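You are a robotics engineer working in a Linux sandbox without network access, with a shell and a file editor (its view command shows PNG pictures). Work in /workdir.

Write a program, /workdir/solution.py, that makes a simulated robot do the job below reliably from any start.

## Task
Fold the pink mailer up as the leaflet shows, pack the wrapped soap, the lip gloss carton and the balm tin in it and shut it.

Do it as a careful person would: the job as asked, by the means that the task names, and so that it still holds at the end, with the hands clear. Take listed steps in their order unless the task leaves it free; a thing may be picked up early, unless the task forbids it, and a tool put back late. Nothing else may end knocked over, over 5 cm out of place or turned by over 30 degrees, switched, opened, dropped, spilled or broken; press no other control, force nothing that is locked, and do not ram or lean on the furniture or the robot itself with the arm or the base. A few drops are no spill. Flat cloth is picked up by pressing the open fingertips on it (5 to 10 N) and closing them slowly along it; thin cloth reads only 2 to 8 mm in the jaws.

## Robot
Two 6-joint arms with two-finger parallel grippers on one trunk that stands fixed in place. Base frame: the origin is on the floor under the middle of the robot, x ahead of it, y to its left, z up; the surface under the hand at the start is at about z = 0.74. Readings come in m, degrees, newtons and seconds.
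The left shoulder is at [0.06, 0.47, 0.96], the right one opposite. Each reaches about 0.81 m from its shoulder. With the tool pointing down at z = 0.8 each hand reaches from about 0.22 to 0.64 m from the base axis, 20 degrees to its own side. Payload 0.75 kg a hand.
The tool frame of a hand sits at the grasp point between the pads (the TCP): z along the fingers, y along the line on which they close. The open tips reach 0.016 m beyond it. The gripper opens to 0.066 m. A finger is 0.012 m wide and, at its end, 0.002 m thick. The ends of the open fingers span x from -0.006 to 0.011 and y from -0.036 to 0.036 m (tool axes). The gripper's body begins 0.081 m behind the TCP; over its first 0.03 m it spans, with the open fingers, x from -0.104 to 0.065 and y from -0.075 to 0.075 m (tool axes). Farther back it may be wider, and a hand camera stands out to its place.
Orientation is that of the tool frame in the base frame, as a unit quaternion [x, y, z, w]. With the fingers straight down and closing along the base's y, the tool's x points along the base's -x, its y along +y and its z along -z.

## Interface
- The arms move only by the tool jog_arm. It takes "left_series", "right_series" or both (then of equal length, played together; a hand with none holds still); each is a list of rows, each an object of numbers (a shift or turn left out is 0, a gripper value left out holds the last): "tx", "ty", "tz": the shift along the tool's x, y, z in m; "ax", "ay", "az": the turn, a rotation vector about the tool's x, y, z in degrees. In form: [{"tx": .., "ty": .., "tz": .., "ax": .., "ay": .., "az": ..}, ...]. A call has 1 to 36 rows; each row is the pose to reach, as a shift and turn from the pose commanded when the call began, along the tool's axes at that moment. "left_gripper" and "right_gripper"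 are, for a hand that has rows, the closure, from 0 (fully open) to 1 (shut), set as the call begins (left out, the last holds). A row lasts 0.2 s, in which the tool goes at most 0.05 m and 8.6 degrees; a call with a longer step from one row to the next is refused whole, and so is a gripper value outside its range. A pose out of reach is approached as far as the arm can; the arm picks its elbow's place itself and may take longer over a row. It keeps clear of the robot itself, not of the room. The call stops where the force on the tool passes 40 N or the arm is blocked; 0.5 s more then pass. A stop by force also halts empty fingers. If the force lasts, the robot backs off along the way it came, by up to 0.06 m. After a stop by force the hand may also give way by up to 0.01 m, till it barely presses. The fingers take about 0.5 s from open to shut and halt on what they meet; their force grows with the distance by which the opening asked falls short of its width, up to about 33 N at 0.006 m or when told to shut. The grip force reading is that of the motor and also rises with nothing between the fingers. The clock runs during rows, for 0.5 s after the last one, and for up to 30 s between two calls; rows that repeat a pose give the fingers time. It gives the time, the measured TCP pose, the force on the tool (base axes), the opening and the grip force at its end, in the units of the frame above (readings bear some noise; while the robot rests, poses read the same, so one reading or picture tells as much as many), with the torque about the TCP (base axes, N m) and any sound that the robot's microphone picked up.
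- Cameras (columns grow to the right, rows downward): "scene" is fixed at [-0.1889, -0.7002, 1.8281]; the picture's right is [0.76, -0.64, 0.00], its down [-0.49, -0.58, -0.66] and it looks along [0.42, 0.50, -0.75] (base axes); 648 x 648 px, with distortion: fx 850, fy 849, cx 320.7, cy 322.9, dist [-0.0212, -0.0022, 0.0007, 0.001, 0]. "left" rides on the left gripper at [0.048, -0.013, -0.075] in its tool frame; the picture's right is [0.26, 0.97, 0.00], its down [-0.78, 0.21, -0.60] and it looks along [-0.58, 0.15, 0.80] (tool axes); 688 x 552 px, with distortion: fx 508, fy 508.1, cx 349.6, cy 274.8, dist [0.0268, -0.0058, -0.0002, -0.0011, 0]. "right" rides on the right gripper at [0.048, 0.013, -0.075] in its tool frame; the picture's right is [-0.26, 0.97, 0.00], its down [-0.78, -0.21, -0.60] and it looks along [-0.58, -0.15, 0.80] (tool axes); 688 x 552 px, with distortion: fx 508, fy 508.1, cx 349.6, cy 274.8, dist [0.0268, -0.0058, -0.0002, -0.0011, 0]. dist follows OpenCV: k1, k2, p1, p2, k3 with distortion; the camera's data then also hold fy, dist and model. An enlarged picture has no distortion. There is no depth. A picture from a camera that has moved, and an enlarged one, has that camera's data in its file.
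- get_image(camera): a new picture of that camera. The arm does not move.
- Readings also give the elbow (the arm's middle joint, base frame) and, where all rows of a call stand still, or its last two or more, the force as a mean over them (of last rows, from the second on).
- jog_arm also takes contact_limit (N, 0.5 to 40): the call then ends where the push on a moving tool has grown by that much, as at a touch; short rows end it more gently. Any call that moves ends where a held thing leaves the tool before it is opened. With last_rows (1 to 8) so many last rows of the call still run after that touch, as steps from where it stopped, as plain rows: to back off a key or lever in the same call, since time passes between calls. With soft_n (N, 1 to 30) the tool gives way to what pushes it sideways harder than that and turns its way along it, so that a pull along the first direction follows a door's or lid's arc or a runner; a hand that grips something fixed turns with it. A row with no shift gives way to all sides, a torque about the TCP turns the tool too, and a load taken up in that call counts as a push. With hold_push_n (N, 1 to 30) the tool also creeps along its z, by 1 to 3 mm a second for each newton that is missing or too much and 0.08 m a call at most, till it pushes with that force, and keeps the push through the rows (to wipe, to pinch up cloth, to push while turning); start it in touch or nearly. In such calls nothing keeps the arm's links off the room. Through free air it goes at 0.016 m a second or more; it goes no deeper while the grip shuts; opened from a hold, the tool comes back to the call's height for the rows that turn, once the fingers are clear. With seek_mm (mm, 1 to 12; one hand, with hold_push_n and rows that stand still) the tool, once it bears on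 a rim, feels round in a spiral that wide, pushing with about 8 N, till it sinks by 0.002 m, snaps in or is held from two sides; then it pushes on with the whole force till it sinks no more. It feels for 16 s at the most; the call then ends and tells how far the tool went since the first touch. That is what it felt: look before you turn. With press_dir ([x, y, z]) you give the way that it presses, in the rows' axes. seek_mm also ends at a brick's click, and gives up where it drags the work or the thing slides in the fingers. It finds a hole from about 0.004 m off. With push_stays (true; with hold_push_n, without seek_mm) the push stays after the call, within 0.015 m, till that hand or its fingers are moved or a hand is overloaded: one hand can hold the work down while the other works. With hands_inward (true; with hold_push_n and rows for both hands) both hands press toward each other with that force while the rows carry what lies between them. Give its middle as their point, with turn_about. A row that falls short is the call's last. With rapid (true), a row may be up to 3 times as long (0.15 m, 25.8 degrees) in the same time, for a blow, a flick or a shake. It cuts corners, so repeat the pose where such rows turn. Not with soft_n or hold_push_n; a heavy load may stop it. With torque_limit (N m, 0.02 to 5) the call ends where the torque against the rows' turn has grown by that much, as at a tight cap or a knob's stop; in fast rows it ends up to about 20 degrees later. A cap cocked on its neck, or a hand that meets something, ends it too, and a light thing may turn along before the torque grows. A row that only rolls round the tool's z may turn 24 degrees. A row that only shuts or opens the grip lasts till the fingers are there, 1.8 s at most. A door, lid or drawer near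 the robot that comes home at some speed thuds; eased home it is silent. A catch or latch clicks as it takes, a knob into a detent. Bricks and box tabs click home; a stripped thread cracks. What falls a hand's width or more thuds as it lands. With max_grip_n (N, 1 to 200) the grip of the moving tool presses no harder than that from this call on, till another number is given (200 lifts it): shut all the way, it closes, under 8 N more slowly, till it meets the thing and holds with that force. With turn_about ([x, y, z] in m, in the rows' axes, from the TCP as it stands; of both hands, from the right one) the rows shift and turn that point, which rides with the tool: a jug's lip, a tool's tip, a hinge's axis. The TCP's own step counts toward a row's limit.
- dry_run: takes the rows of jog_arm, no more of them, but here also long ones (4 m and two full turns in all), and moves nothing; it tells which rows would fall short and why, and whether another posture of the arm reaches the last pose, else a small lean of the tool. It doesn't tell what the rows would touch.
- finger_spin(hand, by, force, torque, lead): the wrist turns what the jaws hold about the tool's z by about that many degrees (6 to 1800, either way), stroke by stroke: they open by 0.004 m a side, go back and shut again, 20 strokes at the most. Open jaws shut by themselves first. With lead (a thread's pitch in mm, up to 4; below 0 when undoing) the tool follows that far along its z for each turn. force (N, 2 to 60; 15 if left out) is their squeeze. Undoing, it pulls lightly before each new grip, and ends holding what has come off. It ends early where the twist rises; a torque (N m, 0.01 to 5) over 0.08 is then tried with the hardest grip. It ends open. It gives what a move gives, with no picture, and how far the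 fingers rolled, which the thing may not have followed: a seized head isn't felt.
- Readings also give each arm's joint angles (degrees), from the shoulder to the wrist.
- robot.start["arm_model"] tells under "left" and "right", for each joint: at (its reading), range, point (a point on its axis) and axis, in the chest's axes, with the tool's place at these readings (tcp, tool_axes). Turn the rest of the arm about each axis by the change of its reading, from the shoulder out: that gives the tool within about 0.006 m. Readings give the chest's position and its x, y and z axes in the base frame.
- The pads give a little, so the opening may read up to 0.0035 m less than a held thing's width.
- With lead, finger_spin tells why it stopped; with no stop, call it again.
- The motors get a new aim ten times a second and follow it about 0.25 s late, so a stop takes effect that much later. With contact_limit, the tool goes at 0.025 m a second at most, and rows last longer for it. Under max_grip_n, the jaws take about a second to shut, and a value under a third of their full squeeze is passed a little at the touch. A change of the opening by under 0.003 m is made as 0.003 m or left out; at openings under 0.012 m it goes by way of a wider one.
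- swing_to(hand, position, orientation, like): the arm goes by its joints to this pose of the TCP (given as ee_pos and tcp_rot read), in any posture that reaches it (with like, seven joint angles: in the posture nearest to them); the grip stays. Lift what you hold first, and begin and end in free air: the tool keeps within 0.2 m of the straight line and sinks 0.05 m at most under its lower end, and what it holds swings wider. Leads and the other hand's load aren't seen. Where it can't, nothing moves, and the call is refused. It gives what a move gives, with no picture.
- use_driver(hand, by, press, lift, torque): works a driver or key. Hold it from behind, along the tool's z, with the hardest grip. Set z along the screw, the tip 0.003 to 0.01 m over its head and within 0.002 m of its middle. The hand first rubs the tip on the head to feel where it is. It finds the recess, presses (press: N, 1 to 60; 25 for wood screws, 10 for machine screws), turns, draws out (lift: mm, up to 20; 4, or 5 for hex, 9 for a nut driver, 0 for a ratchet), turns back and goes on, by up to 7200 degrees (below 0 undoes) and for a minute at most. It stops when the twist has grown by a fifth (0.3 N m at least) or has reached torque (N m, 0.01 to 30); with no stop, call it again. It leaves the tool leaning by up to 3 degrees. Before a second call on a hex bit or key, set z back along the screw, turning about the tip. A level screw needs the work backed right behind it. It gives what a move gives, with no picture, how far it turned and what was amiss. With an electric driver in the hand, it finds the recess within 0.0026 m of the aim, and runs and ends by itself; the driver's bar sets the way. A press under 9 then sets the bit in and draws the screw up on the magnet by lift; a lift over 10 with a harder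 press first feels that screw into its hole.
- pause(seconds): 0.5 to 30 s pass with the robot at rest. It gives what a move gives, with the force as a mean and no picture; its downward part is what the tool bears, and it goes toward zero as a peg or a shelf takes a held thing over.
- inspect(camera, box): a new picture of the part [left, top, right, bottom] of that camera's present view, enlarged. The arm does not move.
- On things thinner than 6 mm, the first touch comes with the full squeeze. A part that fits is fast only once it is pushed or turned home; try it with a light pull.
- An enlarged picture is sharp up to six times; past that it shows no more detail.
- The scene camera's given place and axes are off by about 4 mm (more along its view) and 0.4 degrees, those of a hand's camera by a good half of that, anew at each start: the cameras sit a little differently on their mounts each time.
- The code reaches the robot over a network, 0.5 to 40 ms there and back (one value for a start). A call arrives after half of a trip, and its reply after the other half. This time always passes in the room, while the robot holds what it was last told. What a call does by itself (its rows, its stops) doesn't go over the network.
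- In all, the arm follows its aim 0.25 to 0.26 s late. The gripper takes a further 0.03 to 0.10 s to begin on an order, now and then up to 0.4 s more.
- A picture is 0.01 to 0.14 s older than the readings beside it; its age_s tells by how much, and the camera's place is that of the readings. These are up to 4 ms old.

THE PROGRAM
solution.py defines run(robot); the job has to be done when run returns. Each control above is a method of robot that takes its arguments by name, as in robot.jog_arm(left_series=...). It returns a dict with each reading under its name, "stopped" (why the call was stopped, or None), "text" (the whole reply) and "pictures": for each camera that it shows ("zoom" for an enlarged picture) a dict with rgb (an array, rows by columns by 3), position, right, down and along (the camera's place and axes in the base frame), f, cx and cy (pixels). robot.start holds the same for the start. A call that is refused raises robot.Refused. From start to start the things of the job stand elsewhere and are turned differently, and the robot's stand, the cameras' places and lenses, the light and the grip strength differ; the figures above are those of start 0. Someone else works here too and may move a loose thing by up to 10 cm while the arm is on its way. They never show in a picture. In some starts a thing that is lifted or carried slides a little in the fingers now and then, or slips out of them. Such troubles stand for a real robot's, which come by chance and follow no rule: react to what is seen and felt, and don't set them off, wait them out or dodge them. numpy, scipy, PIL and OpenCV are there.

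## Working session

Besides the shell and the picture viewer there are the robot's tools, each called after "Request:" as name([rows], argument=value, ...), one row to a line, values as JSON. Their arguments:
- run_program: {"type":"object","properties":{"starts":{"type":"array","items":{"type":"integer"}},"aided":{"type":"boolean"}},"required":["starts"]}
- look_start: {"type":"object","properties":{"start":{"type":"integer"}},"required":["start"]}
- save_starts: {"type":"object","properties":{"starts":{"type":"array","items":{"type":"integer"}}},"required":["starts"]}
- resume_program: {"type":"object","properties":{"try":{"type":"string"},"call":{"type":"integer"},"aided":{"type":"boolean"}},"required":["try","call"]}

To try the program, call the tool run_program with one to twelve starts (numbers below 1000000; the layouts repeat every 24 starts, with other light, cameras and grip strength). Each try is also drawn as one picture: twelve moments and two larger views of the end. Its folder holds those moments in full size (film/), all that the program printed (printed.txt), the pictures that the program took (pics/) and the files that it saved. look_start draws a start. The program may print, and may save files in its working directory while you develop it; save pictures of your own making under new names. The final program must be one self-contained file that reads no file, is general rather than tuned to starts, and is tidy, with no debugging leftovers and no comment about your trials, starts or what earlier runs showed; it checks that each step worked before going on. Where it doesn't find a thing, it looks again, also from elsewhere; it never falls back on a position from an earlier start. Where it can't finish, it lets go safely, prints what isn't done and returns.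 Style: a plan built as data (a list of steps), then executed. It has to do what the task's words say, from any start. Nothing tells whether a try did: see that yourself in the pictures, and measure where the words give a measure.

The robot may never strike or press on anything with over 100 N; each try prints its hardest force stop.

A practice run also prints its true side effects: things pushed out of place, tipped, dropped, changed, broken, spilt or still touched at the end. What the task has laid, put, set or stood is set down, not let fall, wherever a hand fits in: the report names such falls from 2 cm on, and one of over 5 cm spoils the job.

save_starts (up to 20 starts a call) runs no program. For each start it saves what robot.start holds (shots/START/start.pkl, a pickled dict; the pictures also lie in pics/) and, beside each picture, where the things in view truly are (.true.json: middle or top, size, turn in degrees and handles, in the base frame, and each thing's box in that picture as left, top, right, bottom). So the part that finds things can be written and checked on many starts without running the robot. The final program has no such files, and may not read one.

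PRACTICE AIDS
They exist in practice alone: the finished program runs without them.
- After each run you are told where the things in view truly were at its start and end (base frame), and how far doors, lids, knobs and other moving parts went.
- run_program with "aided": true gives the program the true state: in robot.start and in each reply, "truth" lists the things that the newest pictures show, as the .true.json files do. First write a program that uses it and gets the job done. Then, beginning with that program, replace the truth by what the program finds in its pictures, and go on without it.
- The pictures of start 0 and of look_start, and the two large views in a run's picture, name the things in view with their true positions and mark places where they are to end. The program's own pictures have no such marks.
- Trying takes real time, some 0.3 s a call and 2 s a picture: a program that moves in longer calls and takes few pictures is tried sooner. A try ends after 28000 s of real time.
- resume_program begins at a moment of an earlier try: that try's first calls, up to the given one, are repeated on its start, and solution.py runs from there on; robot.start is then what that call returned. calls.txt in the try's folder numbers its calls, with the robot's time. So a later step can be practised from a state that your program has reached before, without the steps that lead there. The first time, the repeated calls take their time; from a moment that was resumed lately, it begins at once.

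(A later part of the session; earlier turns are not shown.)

```bash
cd /workdir; cat src/47_ways.py src/48_items.py src/50_survey.py src/55_job.py
```

```text
# ---------------------------------------------------------------- ways through free air

STAND_X, STAND_Z, BOARD_Y, BOARD_Z, CLEARANCE = 0.18, 0.83, -0.02, 0.765, 0.025


def parked(name):
    return pose(facing(0, 0), (0.32, 0.47 if name == "left" else -0.42, 1.0))


def free_bounds(blank):
    """How far ahead and aside the room counts as free; the leaflet stands behind the blank."""
    return max(0.585, blank[0, 3] + 0.275), max(0.65, blank[1, 3] + 0.53)


def room_gap(arm, balls, bounds):
    """The gap between an arm's balls and the robot's stand, its shoulder and the bounds of the room."""
    x, y, z, radius = np.moveaxis(balls, -1, 0)
    shoulder = np.hypot(x - arm.shoulder[0], y - arm.shoulder[1]) - 0.085
    shoulder[..., 1 - FOREARM_BALLS:] = 1
    gaps = np.maximum(x - STAND_X, z - STAND_Z), shoulder, bounds[0] + 0.25 * (z - TABLE) - x, bounds[1] - abs(y)
    return (np.min(gaps, 0) - radius).min(-1)


def work_gap(balls, panels, others):
    """The gap between balls and the table, the board, the mailer's panels and other balls."""
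    centres, radius = balls[..., :3], balls[..., 3]
    gaps = [centres[..., 2] - TABLE, np.maximum(centres[..., 1] - BOARD_Y, centres[..., 2] - BOARD_Z),
            (np.linalg.norm(centres[..., None, :] - others[:, :3], axis=-1) - others[:, 3]).min(-1)]
    for name, T in panels.items():
        points, sides = apply(inv(T), centres), PANEL_SIDES[name]
        beside = np.maximum((points[..., :2] @ sides[:, :2].T + sides[:, 2]).max(-1), 0)
        gaps.append(np.hypot(beside, points[..., 2] - CARD / 2) - CARD / 2)
    return (np.min(gaps, 0) - radius).min(-1)


def find_way(arm, goal, gap, middle):
    """Poses that lead a hand to a goal by even turns of its joints, as clear as the way's ends allow.

    The gaps are a function of rows of joint angles; detours lead up and away from the given middle."""
    ends, stops = [arm.tool(arm.aim), goal], [parked(arm.name)]
    for T in ends:
        away = unit((T[:3, 3] - middle) * (1, 1, 0) + 1e-6)
        upright = facing(np.degrees(np.arctan2(*(T[:3, 3] - arm.shoulder)[1::-1])), 0)
        upright = upright @ turn(EZ, yaw_of(upright.T @ T[:3, :3]))
        for draw, out in ((0, 0), (0.04, 0), (0.08, 0), (0.03, 0.05)):
            for rise, share in ((0, 0), (0.05, 0), (0.11, 0), (0.11, 0.5), (0.19, 0), (0.19, 0.7)):
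                place = T[:3, 3] - draw * T[:3, 2] + out * away + rise * EZ
                stops.append(pose(blend(T, pose(upright), share)[:3, :3], place))
    stops = ends + [T for T in stops if arm.margin(T) > 6 and arm.solve(T)[2] < 150]
    joints = np.array([arm.aim] + [arm.solve(T) for T in stops[1:]])
    lengths = np.linalg.norm((joints[:, None] - joints) * (7, 7, 6, 2.5, 3.5, 1.5), axis=2) * MM
    costs, tested, at_ends = lengths + 0.03, np.zeros(lengths.shape, bool), gap(joints[:2])
    for _ in range(300):
        before, way = dijkstra(costs, indices=0, return_predecessors=True)[1], [1]
        while way[0]:
            way.insert(0, before[way[0]])
        legs = [leg for leg in zip(way, way[1:]) if not tested[leg]]
        if not legs:
            break
        for i, j in legs:
            rows = np.linspace(joints[i], joints[j], int(lengths[i, j] / 0.02) + 3)
            places = np.array([arm.tool(q)[:3, 3] for q in rows])
            allowed = [at + 0.2 * np.linalg.norm(places - T[:3, 3], axis=1)[:, None] for at, T in zip(at_ends, ends)]
            lack = np.maximum(np.minimum(CLEARANCE, np.min(allowed, 0)) - gap(rows), 0).max()
            costs[i, j] += 15 * lack + 2500 * lack ** 2
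            tested[i, j] = True
    return [stops[k] for k in way[1:]]
# ---------------------------------------------------------------- finding the things to pack

def oblong(length, width):
    return np.array([(-1, -1), (1, -1), (1, 1), (-1, 1)]) * (length / 2, width / 2) * MM


ITEM_OUTLINES = {"soap": oblong(75, 48), "carton": oblong(95, 22),
                 "tin": 24 * MM * np.array([turn(EZ, angle)[:2, 0] for angle in range(0, 360, 15)])}
ITEM_HEIGHT, BOARD_TOP = 18 * MM, TABLE + 6 * MM


def likeness(picture, item):
    """From -1 to 1, how much each pixel looks like an item; glare turns any of them white."""
    def rise(x, low, high):
        return np.clip((x - low) / (high - low), 0, 1)
    smooth = cv2.GaussianBlur(picture["rgb"].astype(np.float32), (0, 0), 0.8) + 8
    red, blue = np.log(smooth[..., 0] / smooth[..., 1]), np.log(smooth[..., 2] / smooth[..., 1])
    light = smooth.max(2) / np.percentile(smooth.max(2), 92)
    white = rise(blue, -0.29, -0.2) * rise(red, 0.3, 0.22) * rise(light, 0.5, 0.68)
    green = rise(red, 0.03, -0.04) * rise(blue + red, -0.08, -0.16) * rise(light, 0.12, 0.2)
    purple = rise(blue - 0.6 * red, -0.03, 0.04) * rise(red, 0.06, 0.16)
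    alike = {"soap": np.maximum(green, white * (1 - purple)), "carton": np.maximum(purple, white * (1 - green)),
             "tin": white * (1 - np.maximum(green, purple))}[item]
    return (2 * cv2.morphologyEx(alike, cv2.MORPH_CLOSE, np.ones((5, 5))) - 1).astype(np.float32)


def spot(picture, camera, item, middle, reach, yaws):
    """The best place for an item's top within a reach (x, y) of a middle: how sure it is (up to 1), x, y and yaw."""
    step = max(reach) / 130 + 0.6 * MM
    half, counts = int(0.075 / step), (np.array(reach) / step).astype(int)
    grid = np.stack(np.meshgrid(*[np.arange(-n - half, n + half + 1) * step for n in counts], [0], indexing="ij"), -1)[:, :, 0]
    seen = apply(inv(camera), middle + grid)
    at = pixels(picture, seen)
    view = sample(likeness(picture, item), at) * (in_view(picture, at) & (seen[..., 2] > 0.02))
    way = camera[:3, 3] - middle
    foot = way[:2] / way[2] * ITEM_HEIGHT * (item != "tin")
    best = (-1, *middle[:2], 0)
    for yaw in yaws[:1] if item == "tin" else yaws:
        top = ITEM_OUTLINES[item] @ turn(EZ, yaw)[:2, :2].T
        shapes = np.zeros((2, 2 * half + 1, 2 * half + 1), np.float32)
        for shape, corners in zip(shapes, (top, np.vstack([top, top + foot]))):
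            cv2.fillConvexPoly(shape, cv2.convexHull(np.round((corners / step + half)[:, ::-1] * 16).astype(np.int32)), 1, shift=4)
        inside, ring = shapes.sum(0), (cv2.distanceTransform((1 - shapes[1]).astype(np.uint8), cv2.DIST_L2, 3) < 0.009 / step) - shapes[1]
        fit = cv2.matchTemplate(view, (inside / inside.sum() - ring / ring.sum()) / 2, cv2.TM_CCORR)
        place = np.array(np.unravel_index(fit.argmax(), fit.shape))
        best = max(best, (fit.max(), *(middle[:2] + (place - counts) * step), yaw))
    return best


# ---------------------------------------------------------------- getting to know the place

def survey_poses(arm, blank, chance, count=6):
    """Poses of varied joint angles from which a hand's camera sees the flat blank, in the order of a short tour."""
    def roomy(T):
        if arm.margin(T) < 8 or arm.solve(T)[2] > 142:
            return False
        balls = arm.body(arm.solve(T)) - (0, 0, 0.03, 0)
        return room_gap(arm, balls, free_bounds(blank)) > 0.03 and (balls[:, 2] - balls[:, 3]).min() > TABLE + 0.04

    def distance(q, others):
        return min(np.linalg.norm((q - other) * (1.5, 1.5, 1.5, 1, 1.5, 0.5)) for other in others)
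    options = []
    for _ in range(3000):
        u, v, swing, tilt, roll, away = chance.uniform((-0.09, -0.04, -50, 0, -100, 0.21), (0.09, 0.13, 50, 55, 100, 0.42))
        target = apply(blank, (u, v, 0))
        R = facing(np.degrees(np.arctan2(*(target - arm.shoulder)[1::-1])) + swing, tilt, roll)
        sight = R @ arm.camera[:3, 2]
        T = pose(R, target - away * sight - R @ arm.camera[:3, 3])
        if sight[2] < -0.6 and roomy(T) and abs(arm.solve(T)[3]) < 75:
            options.append((arm.solve(T), away))
    tour, chosen = [arm.solve(parked(arm.name))], [np.mean([q for q, _ in options], 0)] if options else []
    for _ in range(min(count, len(options))):
        chosen.append(max(options, key=lambda option: distance(option[0], chosen) / option[1] ** 1.5)[0])
    chosen = chosen[1:]
    while chosen:
        tour.append(chosen.pop(int(np.argmin([distance(q, tour[-1:]) for q in chosen]))))
    return [arm.tool(q) for q in tour[1:]]


def enlarged(rig, camera, points, margin):
    """An enlarged scene picture of some points and a margin round them."""
    whole = rig.robot.start["pictures"]["scene"]
    seen, size = apply(inv(camera), points), len(whole["rgb"])
    at = pixels(whole, seen)
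    side = min(np.ptp(at, axis=0).max() + 2 * margin * whole["f"] / seen[:, 2].mean(), size)
    corner = np.clip((at.min(0) + at.max(0) - side) / 2, 0, size - side)
    return rig.robot.inspect(camera="scene", box=[int(x) for x in (*corner, *(corner + side))])["pictures"]["zoom"]


def blank_in_scene(rig):
    """The flat blank's pose as the scene camera has it; the hands get out of the way if they hide it."""
    for shifts in ((0, 0), (-0.07, 0.05), (0.08, 0.1)):
        rig.glide({name: shift(shifts[0], -SENSE[name] * shifts[1], shifts[1]) @ parked(name) for name in HANDS})
        blank, share = find_blank(rig.picture("scene"))
        if share > 0.2:
            return blank
    raise Trouble("the flat mailer was not found")


def hand_views(rig, arm, blank, chance):
    """Views of the flat blank by a hand's camera, whose mount is measured on the way."""
    pictures, views = [], []
    for T in survey_poses(arm, blank, chance):
        rig.glide({arm.name: T})
        pictures.append(rig.picture(arm.name))
        seen, match = fit_blank(pictures[-1], inv(arm.tool() @ arm.camera) @ blank)
        if len(match[0]) > 60:
            views.append((arm, arm.joints - arm.offset, seen, match))
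    if pictures:
        arm.camera = fit_mount(pictures, arm.camera)
    rig.glide({arm.name: parked(arm.name)})
    return views


def survey(rig):
    """Calibrate both arms and all cameras on the flat blank; give its pose and the scene camera's."""
    rig.anchor()
    chance, camera = np.random.default_rng(0), camera_pose(rig.robot.start["pictures"]["scene"])
    rough = blank_in_scene(rig)
    for _ in range(4):
        views = [hand_views(rig, arm, rough, chance) for arm in rig.arms.values()]
        before, rough = rough, blank_in_scene(rig)
        distance, angle = apart(before, rough)
        if distance > 0.003 or angle > 1 or min(map(len, views)) < 4:
            continue
        blank, offsets, spread = calibrate(rig.arms, sum(views, []), rough)
        for name, arm in rig.arms.items():
            change = offsets[name] - arm.offset
            arm.offset, arm.aim, arm.joints = offsets[name], arm.aim + change, arm.joints + change
        rig.cal = (len(sum(views, [])), spread)  # dev
        if spread < 1:
            picture = enlarged(rig, camera, apply(rough, np.insert(OUTLINE, 2, 0, 1)), 0.02)
            seen, _ = fit_blank(picture, inv(camera) @ rough, slack=(0.003, 0.005), spans=(7, 4, 3))
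            return blank, flat(*blank[:2, 3], yaw_of(blank), TABLE) @ inv(seen)
    raise Trouble("the arms could not be calibrated on the flat mailer")


# ---------------------------------------------------------------- poses at the mailer
# From here on, places on the mailer are given in mm in its own frame.

def between(x, table):
    """A row of a table, interpolated at x in its first column."""
    table = np.array(table, float)
    return [np.interp(x, table[:, 0], column) for column in table.T[1:]]


def tip_corners(finger, opening):
    return np.array([(x, side * (opening / 2 + y), TIP_Z) for x in (-0.0016, 0.008) for y in (0, 0.0025)
                     for side in ((finger,) if finger else (-1, 1))])


def fingertip(point, R, finger=0, opening=0.0, toward=-EZ):
    """The tool pose in which a fingertip, coming in the given direction, just touches a point."""
    corners = tip_corners(finger, opening * MM)
    middle = corners.mean(0)
    return pose(R, np.array(point) * MM - R @ middle - toward * ((corners - middle) @ R.T @ toward).max())


def pushing(panel, angles, spot, R, finger=0, opening=0.0, gap=0.0):
    """The tool pose with a fingertip on a panel's outer face, and the way that it pushes."""
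    T = panel_poses(angles)[panel]
    return fingertip(apply(T, np.array([*spot, -gap]) * MM) / MM, R, finger, opening, T[:3, 2]), T[:3, 2]


def pinching(panel, angles, along, height, roll, lean=0.0):
    """The tool pose with a panel between the jaws, their tips at a height above its crease."""
    _, point, out, _ = PANELS[panel]
    R = turn(EZ, lean) @ facing(np.degrees(np.arctan2(-out[1], -out[0])), 90, roll)
    tips = point + (out * height + abs(out[[1, 0, 2]]) * along) * MM
    return panel_poses(angles)[panel] @ pose(R, tips - R @ tip(0))


def up(mm):
    return shift(z=mm * MM)


def back(T, mm):
    """A tool pose drawn back along the fingers."""
    return T @ shift(z=-mm * MM)


class Job:
    """The rig, what is known of the mailer, and moves given in the mailer's frame."""

    def __init__(self, rig, blank, camera):
        self.rig, self.box, self.rock, self.camera = rig, blank, 0.0, camera
        self.bounds = free_bounds(blank)
        self.angles = {name: 0.0 for name in PANELS if name != "floor"}
        self.loose = {name for name in self.angles if not name.endswith(("outer wall", "wall top", "inner wall"))}
        self.locked, self.packed, self.touched = set(), {}, False

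    # ---- looking

    def state(self):
        return dict(self.angles, x=self.box[0, 3], y=self.box[1, 3], yaw=yaw_of(self.box), rock=self.rock)

    def panels(self):
        return dict(zip(PANELS, placed_panels(self.state())))

    def scene_sight(self, margin=0.1):
        corners = np.vstack([apply(T, np.insert(PANELS[name][3], 2, 0, 1)) for name, T in self.panels().items()])
        balls = [ball for arm in self.rig.arms.values() for ball in (
            *arm.body(arm.joints, arm.opening), *np.linspace([*arm.chain(arm.joints)[1][2], 0.05], [*arm.shoulder, 0.07], 6))]
        return Sight(enlarged(self.rig, self.camera, corners, margin), self.camera, balls)

    def hand_picture(self, hand):
        """A picture by a hand's camera, and that camera's pose."""
        arm = self.rig.arms[hand]
        return self.rig.picture(hand), arm.tool() @ arm.camera

    def hover(self, hand, target, away):
        """Point a hand's camera at a place from as steeply above as the arm allows."""
        arm = self.rig.arms[hand]
        heading = np.degrees(np.arctan2(*(target - arm.shoulder)[1::-1]))
        poses = [pose(R, target - away * R @ arm.camera[:3, 2] - R @ arm.camera[:3, 3])
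                 for R in (facing(heading, tilt) for tilt in range(-15, 50, 5))]
        self.travel(hand, max(poses, key=lambda T: min(arm.margin(T), 12)), 66)
        return self.hand_picture(hand)

    def sights(self):
        """Views of the mailer, from the scene camera and then from either hand."""
        yield self.scene_sight()
        yield self.scene_sight(0.3)
        for hand in HANDS:
            sight = Sight(*self.hover(hand, self.box[:3, 3], 0.5))
            self.park(hand)
            yield sight

    def look(self, *doubtful):
        """Find how the mailer lies and how its creases stand, doubting the named ones most."""
        for sight in self.sights():
            state = self.state()
            for names in (doubtful, sorted({"rock", *doubtful, *self.loose})):
                slack = {**POSE_SLACK, **dict.fromkeys(self.loose, 3), **dict.fromkeys(names, 12)}
                state = sight.fit(state, slack, names)
                self.seen = sight, state  # dev
                if sight.agrees(state):
                    self.box = flat(state["x"], state["y"], state["yaw"], self.box[2, 3])
                    self.angles = {name: state[name] for name in self.angles}
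                    self.rock = state["rock"] if state["rock"] > 8 else 0.0
                    return
        raise Trouble("the mailer could not be made out")

    def confirm(self):
        """Make sure that the mailer has not been moved while a hand was on its way to it."""
        sight, state = self.scene_sight(), self.state()
        seen = sight.refine(sight.locate(state, 0.13, range(-32, 33, 4)), POSE_SLACK, (12, 8, 5, 3))
        moved = np.hypot(seen["x"] - state["x"], seen["y"] - state["y"]) + 0.002 * abs(seen["yaw"] - state["yaw"])
        if moved > 0.008 and sight.merit(seen) > 1.02 * sight.merit(state):
            self.box = flat(seen["x"], seen["y"], seen["yaw"], self.box[2, 3])
            raise Trouble("the mailer was moved")

    def look_closely(self, hand):
        """Refine the flat blank's place with a hand's camera."""
        picture, camera = self.hand_picture(hand)
        seen, match = fit_blank(picture, inv(camera) @ self.box, slack=(0.003, 0.01), spans=(35, 20, 10, 5, 3))
        if len(match[0]) > 25:
            middle = match[0].mean(0)
            self.box = self.box @ shift((apply(inv(self.box) @ camera @ seen, middle) - middle)[0])

    # ---- moving

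    def place(self, station):
        return flat(np.interp(self.bounds[0], (0.585, 0.675), station[:2]), *station[2:], self.box[2, 3])

    def ease(self, hand, poses, box=None):
        """How well a hand gets to poses: its least margin, in degrees to the joints' limits or in mm to the room."""
        arm, box = self.rig.arms[hand], self.box if box is None else box
        margin = min(arm.margin(box @ T) for T in poses)
        if margin < 0:
            return margin
        joints = np.array([arm.solve(box @ T) for T in poses])
        return min(margin, 162 - joints[:, 2].max(), room_gap(arm, np.array([*map(arm.body, joints)]), self.bounds).min() / MM + 12)

    def miss(self, hand):
        """How far a hand is from where it was sent, in mm along the base's axes."""
        arm = self.rig.arms[hand]
        return (arm.tool()[:3, 3] - arm.tool(arm.aim)[:3, 3]) / MM

    def check_place(self, hand, within):
        if np.linalg.norm(self.miss(hand)) > within:
            raise Trouble(f"something is in the {hand} hand's way")

    def take(self, hand, thing):
        """Shut a hand on the card."""
        self.check_place(hand, 12)
        self.jaws(hand, 0)
        self.check_grip(hand, thing)

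    def check_grip(self, hand, thing, least=0.8, most=7):
        if not least < self.rig.arms[hand].opening / MM < most:
            raise Trouble(f"the {hand} hand has no hold of the {thing}")

    def at(self, hand):
        arm = self.rig.arms[hand]
        return inv(self.box) @ arm.tool(arm.aim)

    def bearing(self, hand, u=0, v=0):
        """The heading from a hand's shoulder to a place."""
        way = apply(self.box, (u * MM, v * MM, 0)) - self.rig.arms[hand].shoulder
        return np.degrees(np.arctan2(way[1], way[0])) - yaw_of(self.box)

    def travel(self, hand, goal, opening=None):
        """Take a hand through free air to a pose in the base frame."""
        def gap(rows):
            balls = np.array([arm.body(q, width) for q in rows])
            return np.column_stack([room_gap(arm, balls, self.bounds), work_gap(balls, panels, other.body(other.aim, other.opening))])
        arm, other, panels = self.rig.arms[hand], self.rig.arms[OTHER[hand]], self.panels()
        width = arm.opening if opening is None else opening * MM
        self.rig.reach(hand, goal)
        if not self.rig.glide({hand: find_way(arm, goal, gap, self.box[:3, 3])}, jaws={} if opening is None else {hand: width}):
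            raise Trouble(f"the {hand} hand was stopped on its way")
        self.check_place(hand, 14)

    def go(self, hand, T, opening=None):
        self.travel(hand, self.box @ T, opening)
        if not self.touched:
            self.confirm()

    def move(self, ways, forces=None, **options):
        forces = {hand: np.broadcast_to(rows, (len(ways[hand]), 3)) @ self.box[:3, :3].T for hand, rows in (forces or {}).items()}
        self.touched = True
        if not self.rig.line({hand: [self.box @ T for T in way] for hand, way in ways.items()}, forces=forces, **options):
            raise Trouble(f"the {' and '.join(ways)} hand was stopped")

    def line(self, hand, *poses, forces=None, opening=None, **options):
        jaws = {} if opening is None else {hand: opening * MM}
        self.move({hand: poses}, None if forces is None else {hand: forces}, jaws=jaws, **options)

    def jaws(self, hand, opening, **options):
        return self.rig.jaws({hand: opening * MM}, **options)

    def push_through(self, hand, contacts, force, speed=0.07):
        """Follow contacts (a pose and the way that it pushes), allowing for the card's force."""
        self.line(hand, *[T for T, _ in contacts], forces=[way * force for _, way in contacts], speed=speed)

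    def hold_down(self, hand, spot, R, force):
        """Pin the mailer to the table with shut fingers."""
        self.go(hand, fingertip((*spot, 40), R), opening=0)
        self.line(hand, fingertip((*spot, 9), R), free=True)
        self.line(hand, fingertip((*spot, -1), R), speed=0.02)
        self.rig.press({hand: force})

    def let_up(self, hand, height=30):
        self.line(hand, up(4) @ self.at(hand), up(height) @ self.at(hand), forces=np.zeros(3), speed=0.12)

    def grip(self, hand, force):
        """Shut the jaws until they stand still, and tell their opening."""
        arm, before = self.rig.arms[hand], np.inf
        while before - arm.opening > MM:
            before = arm.opening
            self.jaws(hand, 0, max_grip_n=force, wait=4)
        return arm.opening / MM

    def park(self, *hands):
        for hand in hands:
            arm = self.rig.arms[hand]
            if apart(arm.tool(arm.aim), parked(hand))[0] > 0.01:
                self.travel(hand, parked(hand))

    def let_go(self):
        """Release what the hands hold, and take them away."""
        for hand in sorted(HANDS, key=lambda hand: self.rig.arms[hand].shut and self.rig.arms[hand].opening > MM):
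            arm = self.rig.arms[hand]
            if apart(arm.tool(), parked(hand))[0] < 0.03:
                continue
            self.rig.recover([hand])
            if arm.shut and arm.opening > MM:
                self.jaws(hand, arm.opening / MM + 22, max_grip_n=200)
            ways = [up(rise) @ back(arm.tool(arm.aim), draw) for draw, rise in ((50, 10), (30, 20), (10, 40), (0, 0))]
            self.rig.line({hand: max(ways, key=lambda T: min(arm.margin(T), 3))})
        for hand in HANDS:
            try:
                self.park(hand)
            except Trouble:
                self.rig.recover([hand])
                self.park(hand)

    def wait(self, seconds):
        self.rig.note(self.rig.robot.pause(seconds=seconds))
```

```bash
cd /workdir; cat src/60_steps.py
```

```text
# ---------------------------------------------------------------- the steps

SETTING_TIME = 9                           # seconds that a crease is held to make it stay

# Where the mailer lies for each part of the work, so that both hands reach it:
# x (on a near and on a far table), y and yaw.
WALL_STATION = (0.385, 0.385, 0.185, -45)
TURNING_PLACE = (0.37, 0.25)
EAR_STATION = {"left": (0.395, 0.41, 0.22, -95), "right": (0.375, 0.40, 0.22, 88)}
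ROLL_STATION = (0.355, 0.39, 0.11, -88)
PACKING_STATION = (0.35, 0.38, 0.10, -27)

HANDLES = {"left lid wing": (-136, 192), "left back ear": (-145, 86)}    # where flaps are taken at their edges


def spanning(flap, roll, angle, height, opening):
    """The tool pose with one fingertip on the card and the other outside a flap's edge, tilted by an angle."""
    R, (u, v) = facing(180, angle, roll), HANDLES[flap]
    return pose(R, np.array([u + 62, v, height]) * MM - R @ tip(int(np.sign(R[0, 1])), opening * MM))


def scooping(flap, inside, height):
    """The tool pose with the lower finger so far inside a flap's edge."""
    R, (u, v) = facing(0, 52, -90), HANDLES[flap]
    return fingertip((u + inside, v, height), R, -int(np.sign(R[2, 1])), 30)


def holding(flap, wall=0, angle=38, lean=0):
    return pinching(flap, {"back wall": wall, flap: angle}, HANDLES[flap][1], 30, -90, lean)


def lift_ease(job, flap, roll, box=None):
    return job.ease("left", [spanning(flap, roll, *way, 66) for way in ((-2, 70), (-2, 0), (35, 0), (35, 60))], box)


def take_ease(job, flap, box=None):
    return job.ease("left", [scooping(flap, -16, 45), scooping(flap, -16, 3), holding(flap)], box)


def lift_flap(job, flap):
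    """Pinch a flap between its edge and the card, and bend it up far enough to get a finger under it."""
    def span(*way):
        return spanning(flap, roll, *way)
    if job.angles[flap] > 12:
        return
    roll = max((-90, 90), key=lambda roll: lift_ease(job, flap, roll) - roll / 30)
    job.go("left", span(-2, 40, 66), opening=66)
    job.confirm()
    job.look_closely("left")
    job.line("left", span(-2, 8, 66), free=True)
    job.rig.settle("left")
    job.look_closely("left")
    job.line("left", span(-2, 1, 66), speed=0.012)
    job.rig.press({"left": 18})
    height = 1 + (job.at("left")[2, 3] - span(-2, 1, 66)[2, 3]) / MM
    job.line("left", span(-2, height, 61), opening=0, max_grip_n=9, wait=2, speed=0.012)
    job.note("pinch")
    job.line("left", *[span(angle, height, 61) for angle in (10, 20, 28, 35)], speed=0.03)
    job.note("bent")
    job.wait(2)
    job.line("left", span(35, height + 2, 66), forces=np.zeros(3), opening=66, max_grip_n=200, wait=1)
    job.line("left", span(35, 45, 66))
    job.angles[flap] = 17


def take_flap(job, flap):
    """Slide a finger under a lifted flap and grip it."""
    job.go("left", scooping(flap, -16, 40), opening=30)
    job.line("left", scooping(flap, -14, 3), free=True)
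    job.line("left", scooping(flap, 22, 4))
    job.line("left", holding(flap), opening=0, wait=3)
    job.note("gripped")
    job.check_grip("left", flap)


def leave_flap(job, flap):
    job.jaws("left", 30)
    job.line("left", scooping(flap, 15, 8), scooping(flap, -16, 10), scooping(flap, -16, 40), speed=0.1)
    job.angles[flap] = 19


def on_free_table(job, T):
    """A pose of the flat blank, shifted away from the leaflet and the board as far as needed."""
    corners = np.insert(OUTLINE, 2, 0, 1)
    far = max(apply(job.box, corners)[:, 0].max(), job.bounds[0] + 0.02)
    return shift(min(0, far - apply(T, corners)[:, 0].max()), max(0, -0.015 - apply(T, corners)[:, 1].min())) @ T


def slide_blank(job, flap, goal):
    start = on_free_table(job, job.box)
    way = [on_free_table(job, blend(start, goal, s)) for s in np.linspace(0, 1, 9)[:-1]]
    job.rig.line({"left": [up(3) @ T @ holding(flap) for T in way] + [goal @ holding(flap)]}, speed=0.06)
    job.box = goal
    job.note("there")


def fetch_blank(job):
    """Where the hand cannot get at the lid's wing, slide the blank by an ear to where it can."""
    wing, ear = HANDLES

    def wing_ease(box):
        return min(max(lift_ease(job, wing, roll, box) for roll in (-90, 90)), take_ease(job, wing, box))
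    if wing_ease(job.box) > 11:
        return
    places = [on_free_table(job, job.place((x - 0.025, x, y, yaw))) for x in (0.37, 0.39) for y in (0.15, 0.19, 0.23) for yaw in (-72, -66, -60, -54)]
    goal = max(places, key=lambda box: min(wing_ease(box), take_ease(job, ear, box) + 4))
    job.note(f"goal {goal[:2,3]*1000} {yaw_of(goal):.0f} {wing_ease(goal):.0f} {take_ease(job, ear, goal):.0f}")
    lift_flap(job, ear)
    take_flap(job, ear)
    slide_blank(job, ear, goal)
    leave_flap(job, ear)


def rock_blank(job):
    """Start the back wall's crease by the wing, then lay the lid down so that the floor tips up."""
    wing = "left lid wing"

    def grip(wall):
        return holding(wing, wall, *between(wall, [(0, 38, 0), (15, 34, -25), (35, 25, -55), (60, 15, -72), (120, 10, -72)]))
    take_flap(job, wing)
    slide_blank(job, wing, job.place(WALL_STATION))
    job.hold_down("right", (65, -25), facing(job.bearing("right", 65, -25), 42), 22)
    walls = np.linspace(0, 105, 17)[1:]
    job.line("left", *map(grip, walls), forces=[3 * panel_poses({"back wall": wall})["lid"][:3, 2] for wall in walls], speed=0.08)
    job.note(105)
    job.wait(4)
    job.line("left", grip(90), grip(75), grip(62), holding(wing, 55, 18, -55), holding(wing, 48, 20, -40),
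             holding(wing, 44, 22, -28), forces=np.zeros(3), speed=0.1)
    job.let_up("right")
    job.angles["back wall"] = 44
    job.park("right")
    job.line("left", *[holding(wing, wall, 42 - wall / 2.2, -28) for wall in (34, 24, 14, 5)], speed=0.08)
    job.note("laid")
    job.rock = 44
    leave_flap(job, wing)


def raise_front_wall(job):
    rock = job.rock

    def grip(angle, rock=0.0, height=30):
        return rocked(rock) @ pinching("front wall", {"front wall": angle}, 25, height, 90, 5)
    job.go("left", grip(0, rock, 90), opening=66)
    job.line("left", grip(0, rock))
    job.jaws("left", 0)
    job.line("left", *[grip(60 * s, rock * (1 - s)) for s in np.linspace(0, 1, 7)[1:]],
             *[grip(angle) for angle in np.linspace(60, 140, 9)[1:]], forces=-3 * EZ, speed=0.07)
    job.wait(SETTING_TIME)
    job.line("left", *[grip(angle) for angle in (128, 116, 104, 92, 84)], forces=np.zeros(3), speed=0.07)
    job.jaws("left", 40)
    job.angles["front wall"], job.rock = 75, 0
    job.line("left", grip(84, height=85), speed=0.1)


def raise_back_wall(job):
    def contact(angle, gap=0.0):
        heading, tilt, u, v = between(angle, [(45, -46, 85, -48, 202), (90, -58, 65, 15, 175), (118, -58, 40, 25, 160),
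                                              (132, -58, 22, 25, 125), (140, -58, 12, 25, 108)])
        return pushing("lid", {"back wall": angle, "lid": 3 * (v > 122)}, (u, v), facing(heading, tilt, -90), gap=gap)
    first = job.angles["back wall"]
    job.hold_down("right", (160, -25), facing(job.bearing("right", 160, -25) + 13, 37), 24)
    job.go("left", back(contact(first, 18)[0], 75), opening=0)
    job.line("left", contact(first, 16)[0], speed=0.08)
    job.push_through("left", [contact(angle) for angle in np.linspace(first, 140, 15)], 5)
    job.push_through("left", [contact(140)], 8)
    job.note(140)
    job.wait(SETTING_TIME)
    job.push_through("left", [contact(angle) for angle in np.linspace(140, 70, 8)], 1)
    job.angles["back wall"] = 86
    job.let_up("right")


def turn_mailer(job, station):
    start, station, arm = job.box, job.place(station), job.rig.arms["left"]
    place = TURNING_PLACE if job.angles["left outer wall"] < 45 else (start[:2, 3] + station[:2, 3]) / 2
    options = []
    for roll in (90, -90):
        grip = pinching("front wall", job.angles, 0, 25, roll)
        for change in (yaw_of(station) - yaw_of(start)) % 360 - np.array([0, 360]):
            way = [flat(*place, yaw_of(start) + change * s, start[2, 3] + 0.008) for s in np.linspace(0, 1, 13)]
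            way = [up(8) @ start, *way, up(8) @ station, station]
            options.append((min(25, *[arm.margin(T @ grip) for T in way]) - abs(change) / 60, grip, way))
    _, grip, way = max(options, key=lambda option: option[0])
    job.go("left", back(grip, 60), opening=40)
    job.line("left", grip)
    job.jaws("left", 0)
    job.rig.line({"left": [T @ grip for T in way]}, speed=0.08)
    job.box = station
    job.jaws("left", 40)
    job.line("left", back(grip, 50), speed=0.12)


def inward(side, swing=0.0):
    """The heading across the mailer from one of its sides, swung toward the lid."""
    return 90 + SENSE[side] * (90 - swing)


def fold_ears(job, side):
    sense = SENSE[side]

    def contact(wall, angle, gap=0.0):
        ear = f"{side} {wall} ear"
        swing, = between(angle, [(0, -8), (90, 10), (140, 15)] if wall == "back" else [(0, 10), (140, 0)])
        tilt, height = between(angle, [(25, 55, 30), (70, 46, 20)])
        spot = (sense * 136, (59.5 + height) * (1 if wall == "back" else -1))
        return pushing(ear, {**job.angles, ear: angle}, spot, facing(inward(side, swing), tilt, -90 * sense), gap=gap)
    job.hold_down("right", (-sense * 145, -8), facing(inward(OTHER[side], 0), 32), 18)
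    for wall in ("back", "front"):
        start = contact(wall, 0, 14)[0]
        job.go("left", shift(sense * 0.025) @ start, opening=0)
        job.line("left", start, speed=0.08)
        job.push_through("left", [contact(wall, angle) for angle in np.linspace(0, 143, 11)], 3.5)
        job.note(143)
        job.wait(SETTING_TIME)
        job.push_through("left", [contact(wall, angle) for angle in np.linspace(130, 65, 5)], 0)
        job.angles[f"{side} {wall} ear"] = 85
        job.line("left", up(15) @ shift(sense * 0.03) @ job.at("left"), speed=0.12)
    job.let_up("right")


def straighten_lid(job):
    """Stand the back wall upright and flatten the wing, so that the side walls pass."""
    def grip(wall, wing):
        return pinching("left lid wing", {**job.angles, "back wall": wall, "left lid wing": wing}, 190, 28, -90, -25)
    first = grip(job.angles["back wall"], job.angles["left lid wing"])
    job.hold_down("right", (145, -8), facing(180, 32), 20)
    job.go("left", back(first, 45), opening=60)
    job.line("left", first)
    job.jaws("left", 0)
    job.line("left", grip(90, 5), grip(99, -10), grip(99, -27), speed=0.06)
    job.note("pushed")
    job.wait(3)
    job.line("left", grip(96, -12), grip(88, -3), speed=0.05)
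    job.jaws("left", 40)
    job.line("left", back(job.at("left"), 45), speed=0.12)
    job.angles.update({"back wall": 87, "left lid wing": 0})
    job.let_up("right")


def side_angles(side, outer, roll=0.0):
    return {f"{side} outer wall": outer, f"{side} wall top": 0.55 * roll, f"{side} inner wall": 0.45 * roll}


def roll_side(job, side, station):
    sense, holder, clicks = SENSE[side], OTHER[side], job.rig.clicks

    def grip(angle):
        return pinching("front wall", {"front wall": angle}, -sense * 35, 30, -90 * sense, -22 * sense)

    def axes(tilt, lean):
        return turn(EX, lean) @ facing(inward(side), tilt, 90 * sense)

    def contact(outer, roll=0.0, opening=0.0):
        R = axes(*between(outer + roll, [(15, 46, 0), (45, 55, 0), (90, 36, 0), (135, 22, 10), (180, 12, 22)]))
        return pushing(f"{side} inner wall", side_angles(side, outer, roll), (sense * 207, -8), R,
                       int(np.sign(-sense * R[0, 1])), opening)

    def astride(opening, height, tilt=0):
        return fingertip((sense * (94.5 - opening / 2), -5, height), turn(EY, sense * tilt) @ axes(0, 22))
    first = job.angles["front wall"]
    job.go(holder, back(grip(first), 55), opening=40)
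    job.line(holder, grip(first))
    job.jaws(holder, 0)
    edge = 95 if job.angles[f"{holder} outer wall"] > 45 else 227
    rise = np.degrees(np.arcsin(62 / (227 + edge)))

    def tipped(share):
        return shift(-sense * edge * MM) @ pose(turn(EY, -sense * rise * share)) @ shift(sense * edge * MM) @ grip(first)
    under = contact(14)[0]
    job.go(side, up(15) @ shift(sense * 0.055) @ under, opening=0)
    job.line(holder, tipped(0.5), tipped(1))
    job.line(side, under)
    job.move({holder: [tipped(0.3), tipped(0), grip(91)], side: [under, contact(16)[0], contact(16)[0]]},
             forces={holder: [0 * EZ, -8 * EZ, -18 * EZ]})
    job.push_through(side, [contact(angle) for angle in np.linspace(20, 90, 8)], 2.5)
    job.note(90)
    if station is not None:
        held = {hand: job.at(hand) for hand in HANDS}
        job.line(holder, held[holder], forces=-10 * EZ)
        station = job.place(station)
        way = [inv(job.box) @ blend(job.box, station, s) for s in (0.25, 0.5, 0.75, 1)]
        job.move({hand: [T @ held[hand] for T in way] for hand in HANDS})
        job.box = station
        job.line(holder, held[holder], forces=-18 * EZ)
    for opening in (22, 44, 66):
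        job.line(side, contact(90, opening / 4, opening)[0], opening=opening)
    job.push_through(side, [contact(90, roll, 66) for roll in (30, 45, 60, 75, 90, 100)], 6)
    job.note(100)
    job.line(side, contact(90, 115, 56)[0], opening=56)
    for _ in range(3):
        for opening, height in ((46, 42), (36, 38), (26, 35), (17, 35)):
            job.line(side, astride(opening, height), opening=opening, forces=-2 * EZ, wait=1)
        job.line(side, astride(9, 35, 4), opening=0, max_grip_n=14, forces=np.zeros(3), wait=5)
        job.note('comb')
        for tilt in (-9, 4) * 4:
            if job.rig.clicks == clicks:
                job.jaws(side, 0, max_grip_n=200 if tilt < 0 else 8)
                job.line(side, astride(9, 33, tilt), forces=-11 * EZ, speed=0.01, wait=4)
                job.note(tilt)
        job.line(side, astride(9, 33), forces=np.zeros(3), opening=26, max_grip_n=200, wait=2)
        if job.rig.clicks > clicks:
            break
    job.line(side, back(astride(9, 33), 55), speed=0.1)
    job.line(holder, grip(90), forces=np.zeros(3))
    job.jaws(holder, 30)
    job.line(holder, back(grip(90), 55), speed=0.12)
    if job.rig.clicks == clicks:
        raise Trouble(f"the {side} wall's tabs did not click home")
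    job.angles.update(side_angles(side, 90, 180), **{"front wall": 87})


def fold_wing(job, side):
    sense, holder, wing = SENSE[side], OTHER[side], f"{side} lid wing"
    grip = pinching("front wall", {"front wall": 90}, -sense * 12, 28, -90 * sense, -20 * sense)

    def contact(angle, gap=0.0):
        swing, give = between(angle, [(0, -20, 0), (15, -16, 12), (35, -11, 18), (60, -5, 14), (90, 2, 4), (150, 15, -6)])
        angles = {**job.angles, wing: angle, "lid": job.angles["lid"] + give}
        return pushing(wing, angles, (sense * 122, 168), facing(inward(side, swing), 66, 90 * sense), gap=gap)
    job.go(holder, up(55) @ grip, opening=40)
    job.line(holder, grip)
    job.jaws(holder, 0)
    job.line(holder, grip, forces=-12 * EZ)
    start = contact(-5, 12)[0]
    job.go(side, back(start, 35), opening=0)
    job.line(side, start, speed=0.08)
    job.push_through(side, [contact(angle) for angle in np.linspace(0, 150, 11)], 5)
    job.wait(SETTING_TIME)
    job.push_through(side, [contact(angle) for angle in np.linspace(130, 65, 5)], 0)
    job.angles[wing] = 88
    job.line(side, back(job.at(side), 45), speed=0.12)
    job.line(holder, grip, forces=np.zeros(3))
    job.jaws(holder, 30)
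    job.line(holder, up(55) @ grip, speed=0.12)


ITEMS = {  # width across the jaws (mm), squeeze (N), where it is lowered and where it is let go (u, mm)
    "soap": (48, 12, -22, -24), "carton": (22, 6, 30, -11), "tin": (48, 12, 42, 40)}
PACKING_TILT, GRIP_HEIGHT = 29, 11


def pack(job, item):
    width, squeeze, lowered, left_at = ITEMS[item]
    rig, arm = job.rig, job.rig.arms["right"]
    x, y, yaw = job.find(item)

    def grasp(heading, tilt, height=0):
        return flat(x, y, heading, TABLE) @ fingertip((4, 0, GRIP_HEIGHT + height), facing(0, tilt))

    def merit(heading, tilt):
        margin = min(16, *[arm.margin(grasp(heading, tilt, height)) for height in (0, 40, 120)])
        return margin + tilt / 3 - abs(wrap(heading - yaw, 180)) / 15 - abs(arm.solve(grasp(heading, tilt))[5]) / 40 if margin > 0 else -99
    headings = yaw + (np.arange(0, 360, 15) if item == "tin" else np.array([0, 180]))
    heading, tilt = max(((h, t) for h in headings for t in PACKING_TILT - np.array([0, 7, 14, 21])), key=lambda way: merit(*way))
    job.travel("right", grasp(heading, tilt, 50), opening=66)
    rig.line({"right": grasp(heading, tilt)}, free=True)
    job.grip("right", squeeze)
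    rig.line({"right": grasp(heading, tilt, 40)})

    def inside(u, height, v=6):
        return fingertip((u, v, 12 + height), turn(EY, -u / 3.6) @ facing(90, PACKING_TILT))
    rig.glide({"right": [grasp(heading, tilt, 85), job.box @ inside(0, 90, -30)]})
    job.line("right", inside(lowered, 80), inside(lowered, 3), inside(left_at, 0), speed=0.04)
    job.jaws("right", width + 7, max_grip_n=200)
    job.line("right", inside(left_at, 25), inside(left_at / 2, 80), speed=0.08)


def crease_tuck(job):
    def grip(angle, height=28):
        return pinching("tuck flap", {**job.angles, "lid": -2, "tuck flap": angle}, -25, height, -90, 30)
    job.go("left", back(grip(0), 45), opening=40)
    job.line("left", grip(0))
    job.jaws("left", 0)
    job.line("left", grip(0), forces=-7 * EZ)
    job.line("left", *map(grip, np.linspace(13, 104, 8)), speed=0.07)
    job.wait(SETTING_TIME)
    job.line("left", *[grip(angle) for angle in (90, 78, 66)], forces=np.zeros(3), speed=0.07)
    job.jaws("left", 30)
    job.line("left", back(grip(66), 45), speed=0.1)
    job.angles["tuck flap"] = 62


def shut_lid(job):
    def astride(lid, tuck, reach=32):
        poses = panel_poses({**job.angles, "lid": lid, "tuck flap": tuck})
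        ends = apply(poses["lid"], (0, (237 - reach) * MM, 0)), apply(poses["tuck flap"], (0, (237 + reach) * MM, 0))
        R = facing(90, lid + tuck / 2 - 90, 90)
        return pose(R, np.mean(ends, 0) - R @ tip(0)), np.linalg.norm(ends[0] - ends[1]) / MM
    lid, tuck = job.angles["lid"], job.angles["tuck flap"]
    T, opening = astride(lid, tuck)
    job.go("left", back(T, 40), opening=opening)
    job.line("left", T)
    for lid, tuck in ((2, 78), (6, 92), (12, 105), (20, 118), (35, 118), (48, 118), (58, 118), (68, 116)):
        T, opening = astride(lid, tuck)
        job.line("left", T, opening=opening - 3, forces=-4 * EZ, speed=0.03)
    job.note("in")
    for lid, tilt, opening in ((70, 28, 44), (73, 15, 58), (78, 5, 66), (84, 0, 66), (90, 0, 66)):
        R = facing(90, tilt, 90)
        T, way = pushing("lid", {**job.angles, "lid": lid}, (0, 205), R, int(np.sign(R[1, 1])), opening)
        job.line("left", T, opening=opening, forces=way * 5, speed=0.04)
    job.rig.press({"left": 12})
    job.wait(SETTING_TIME)
    job.let_up("left")
    job.angles.update({"lid": 90, "tuck flap": 90})


PLAN = [
    (fetch_blank,),
    (lift_flap, "left lid wing"),
    (rock_blank,),
    (raise_front_wall,),
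    (raise_back_wall,),
    (turn_mailer, EAR_STATION["right"]),
    (fold_ears, "right"),
    (turn_mailer, EAR_STATION["left"]),
    (fold_ears, "left"),
    (straighten_lid,),
    (roll_side, "right", ROLL_STATION),
    (roll_side, "left", None),
    (fold_wing, "left"),
    (fold_wing, "right"),
    (turn_mailer, PACKING_STATION),
    (pack, "soap"),
    (pack, "carton"),
    (pack, "tin"),
    (crease_tuck,),
    (shut_lid,),
]
```

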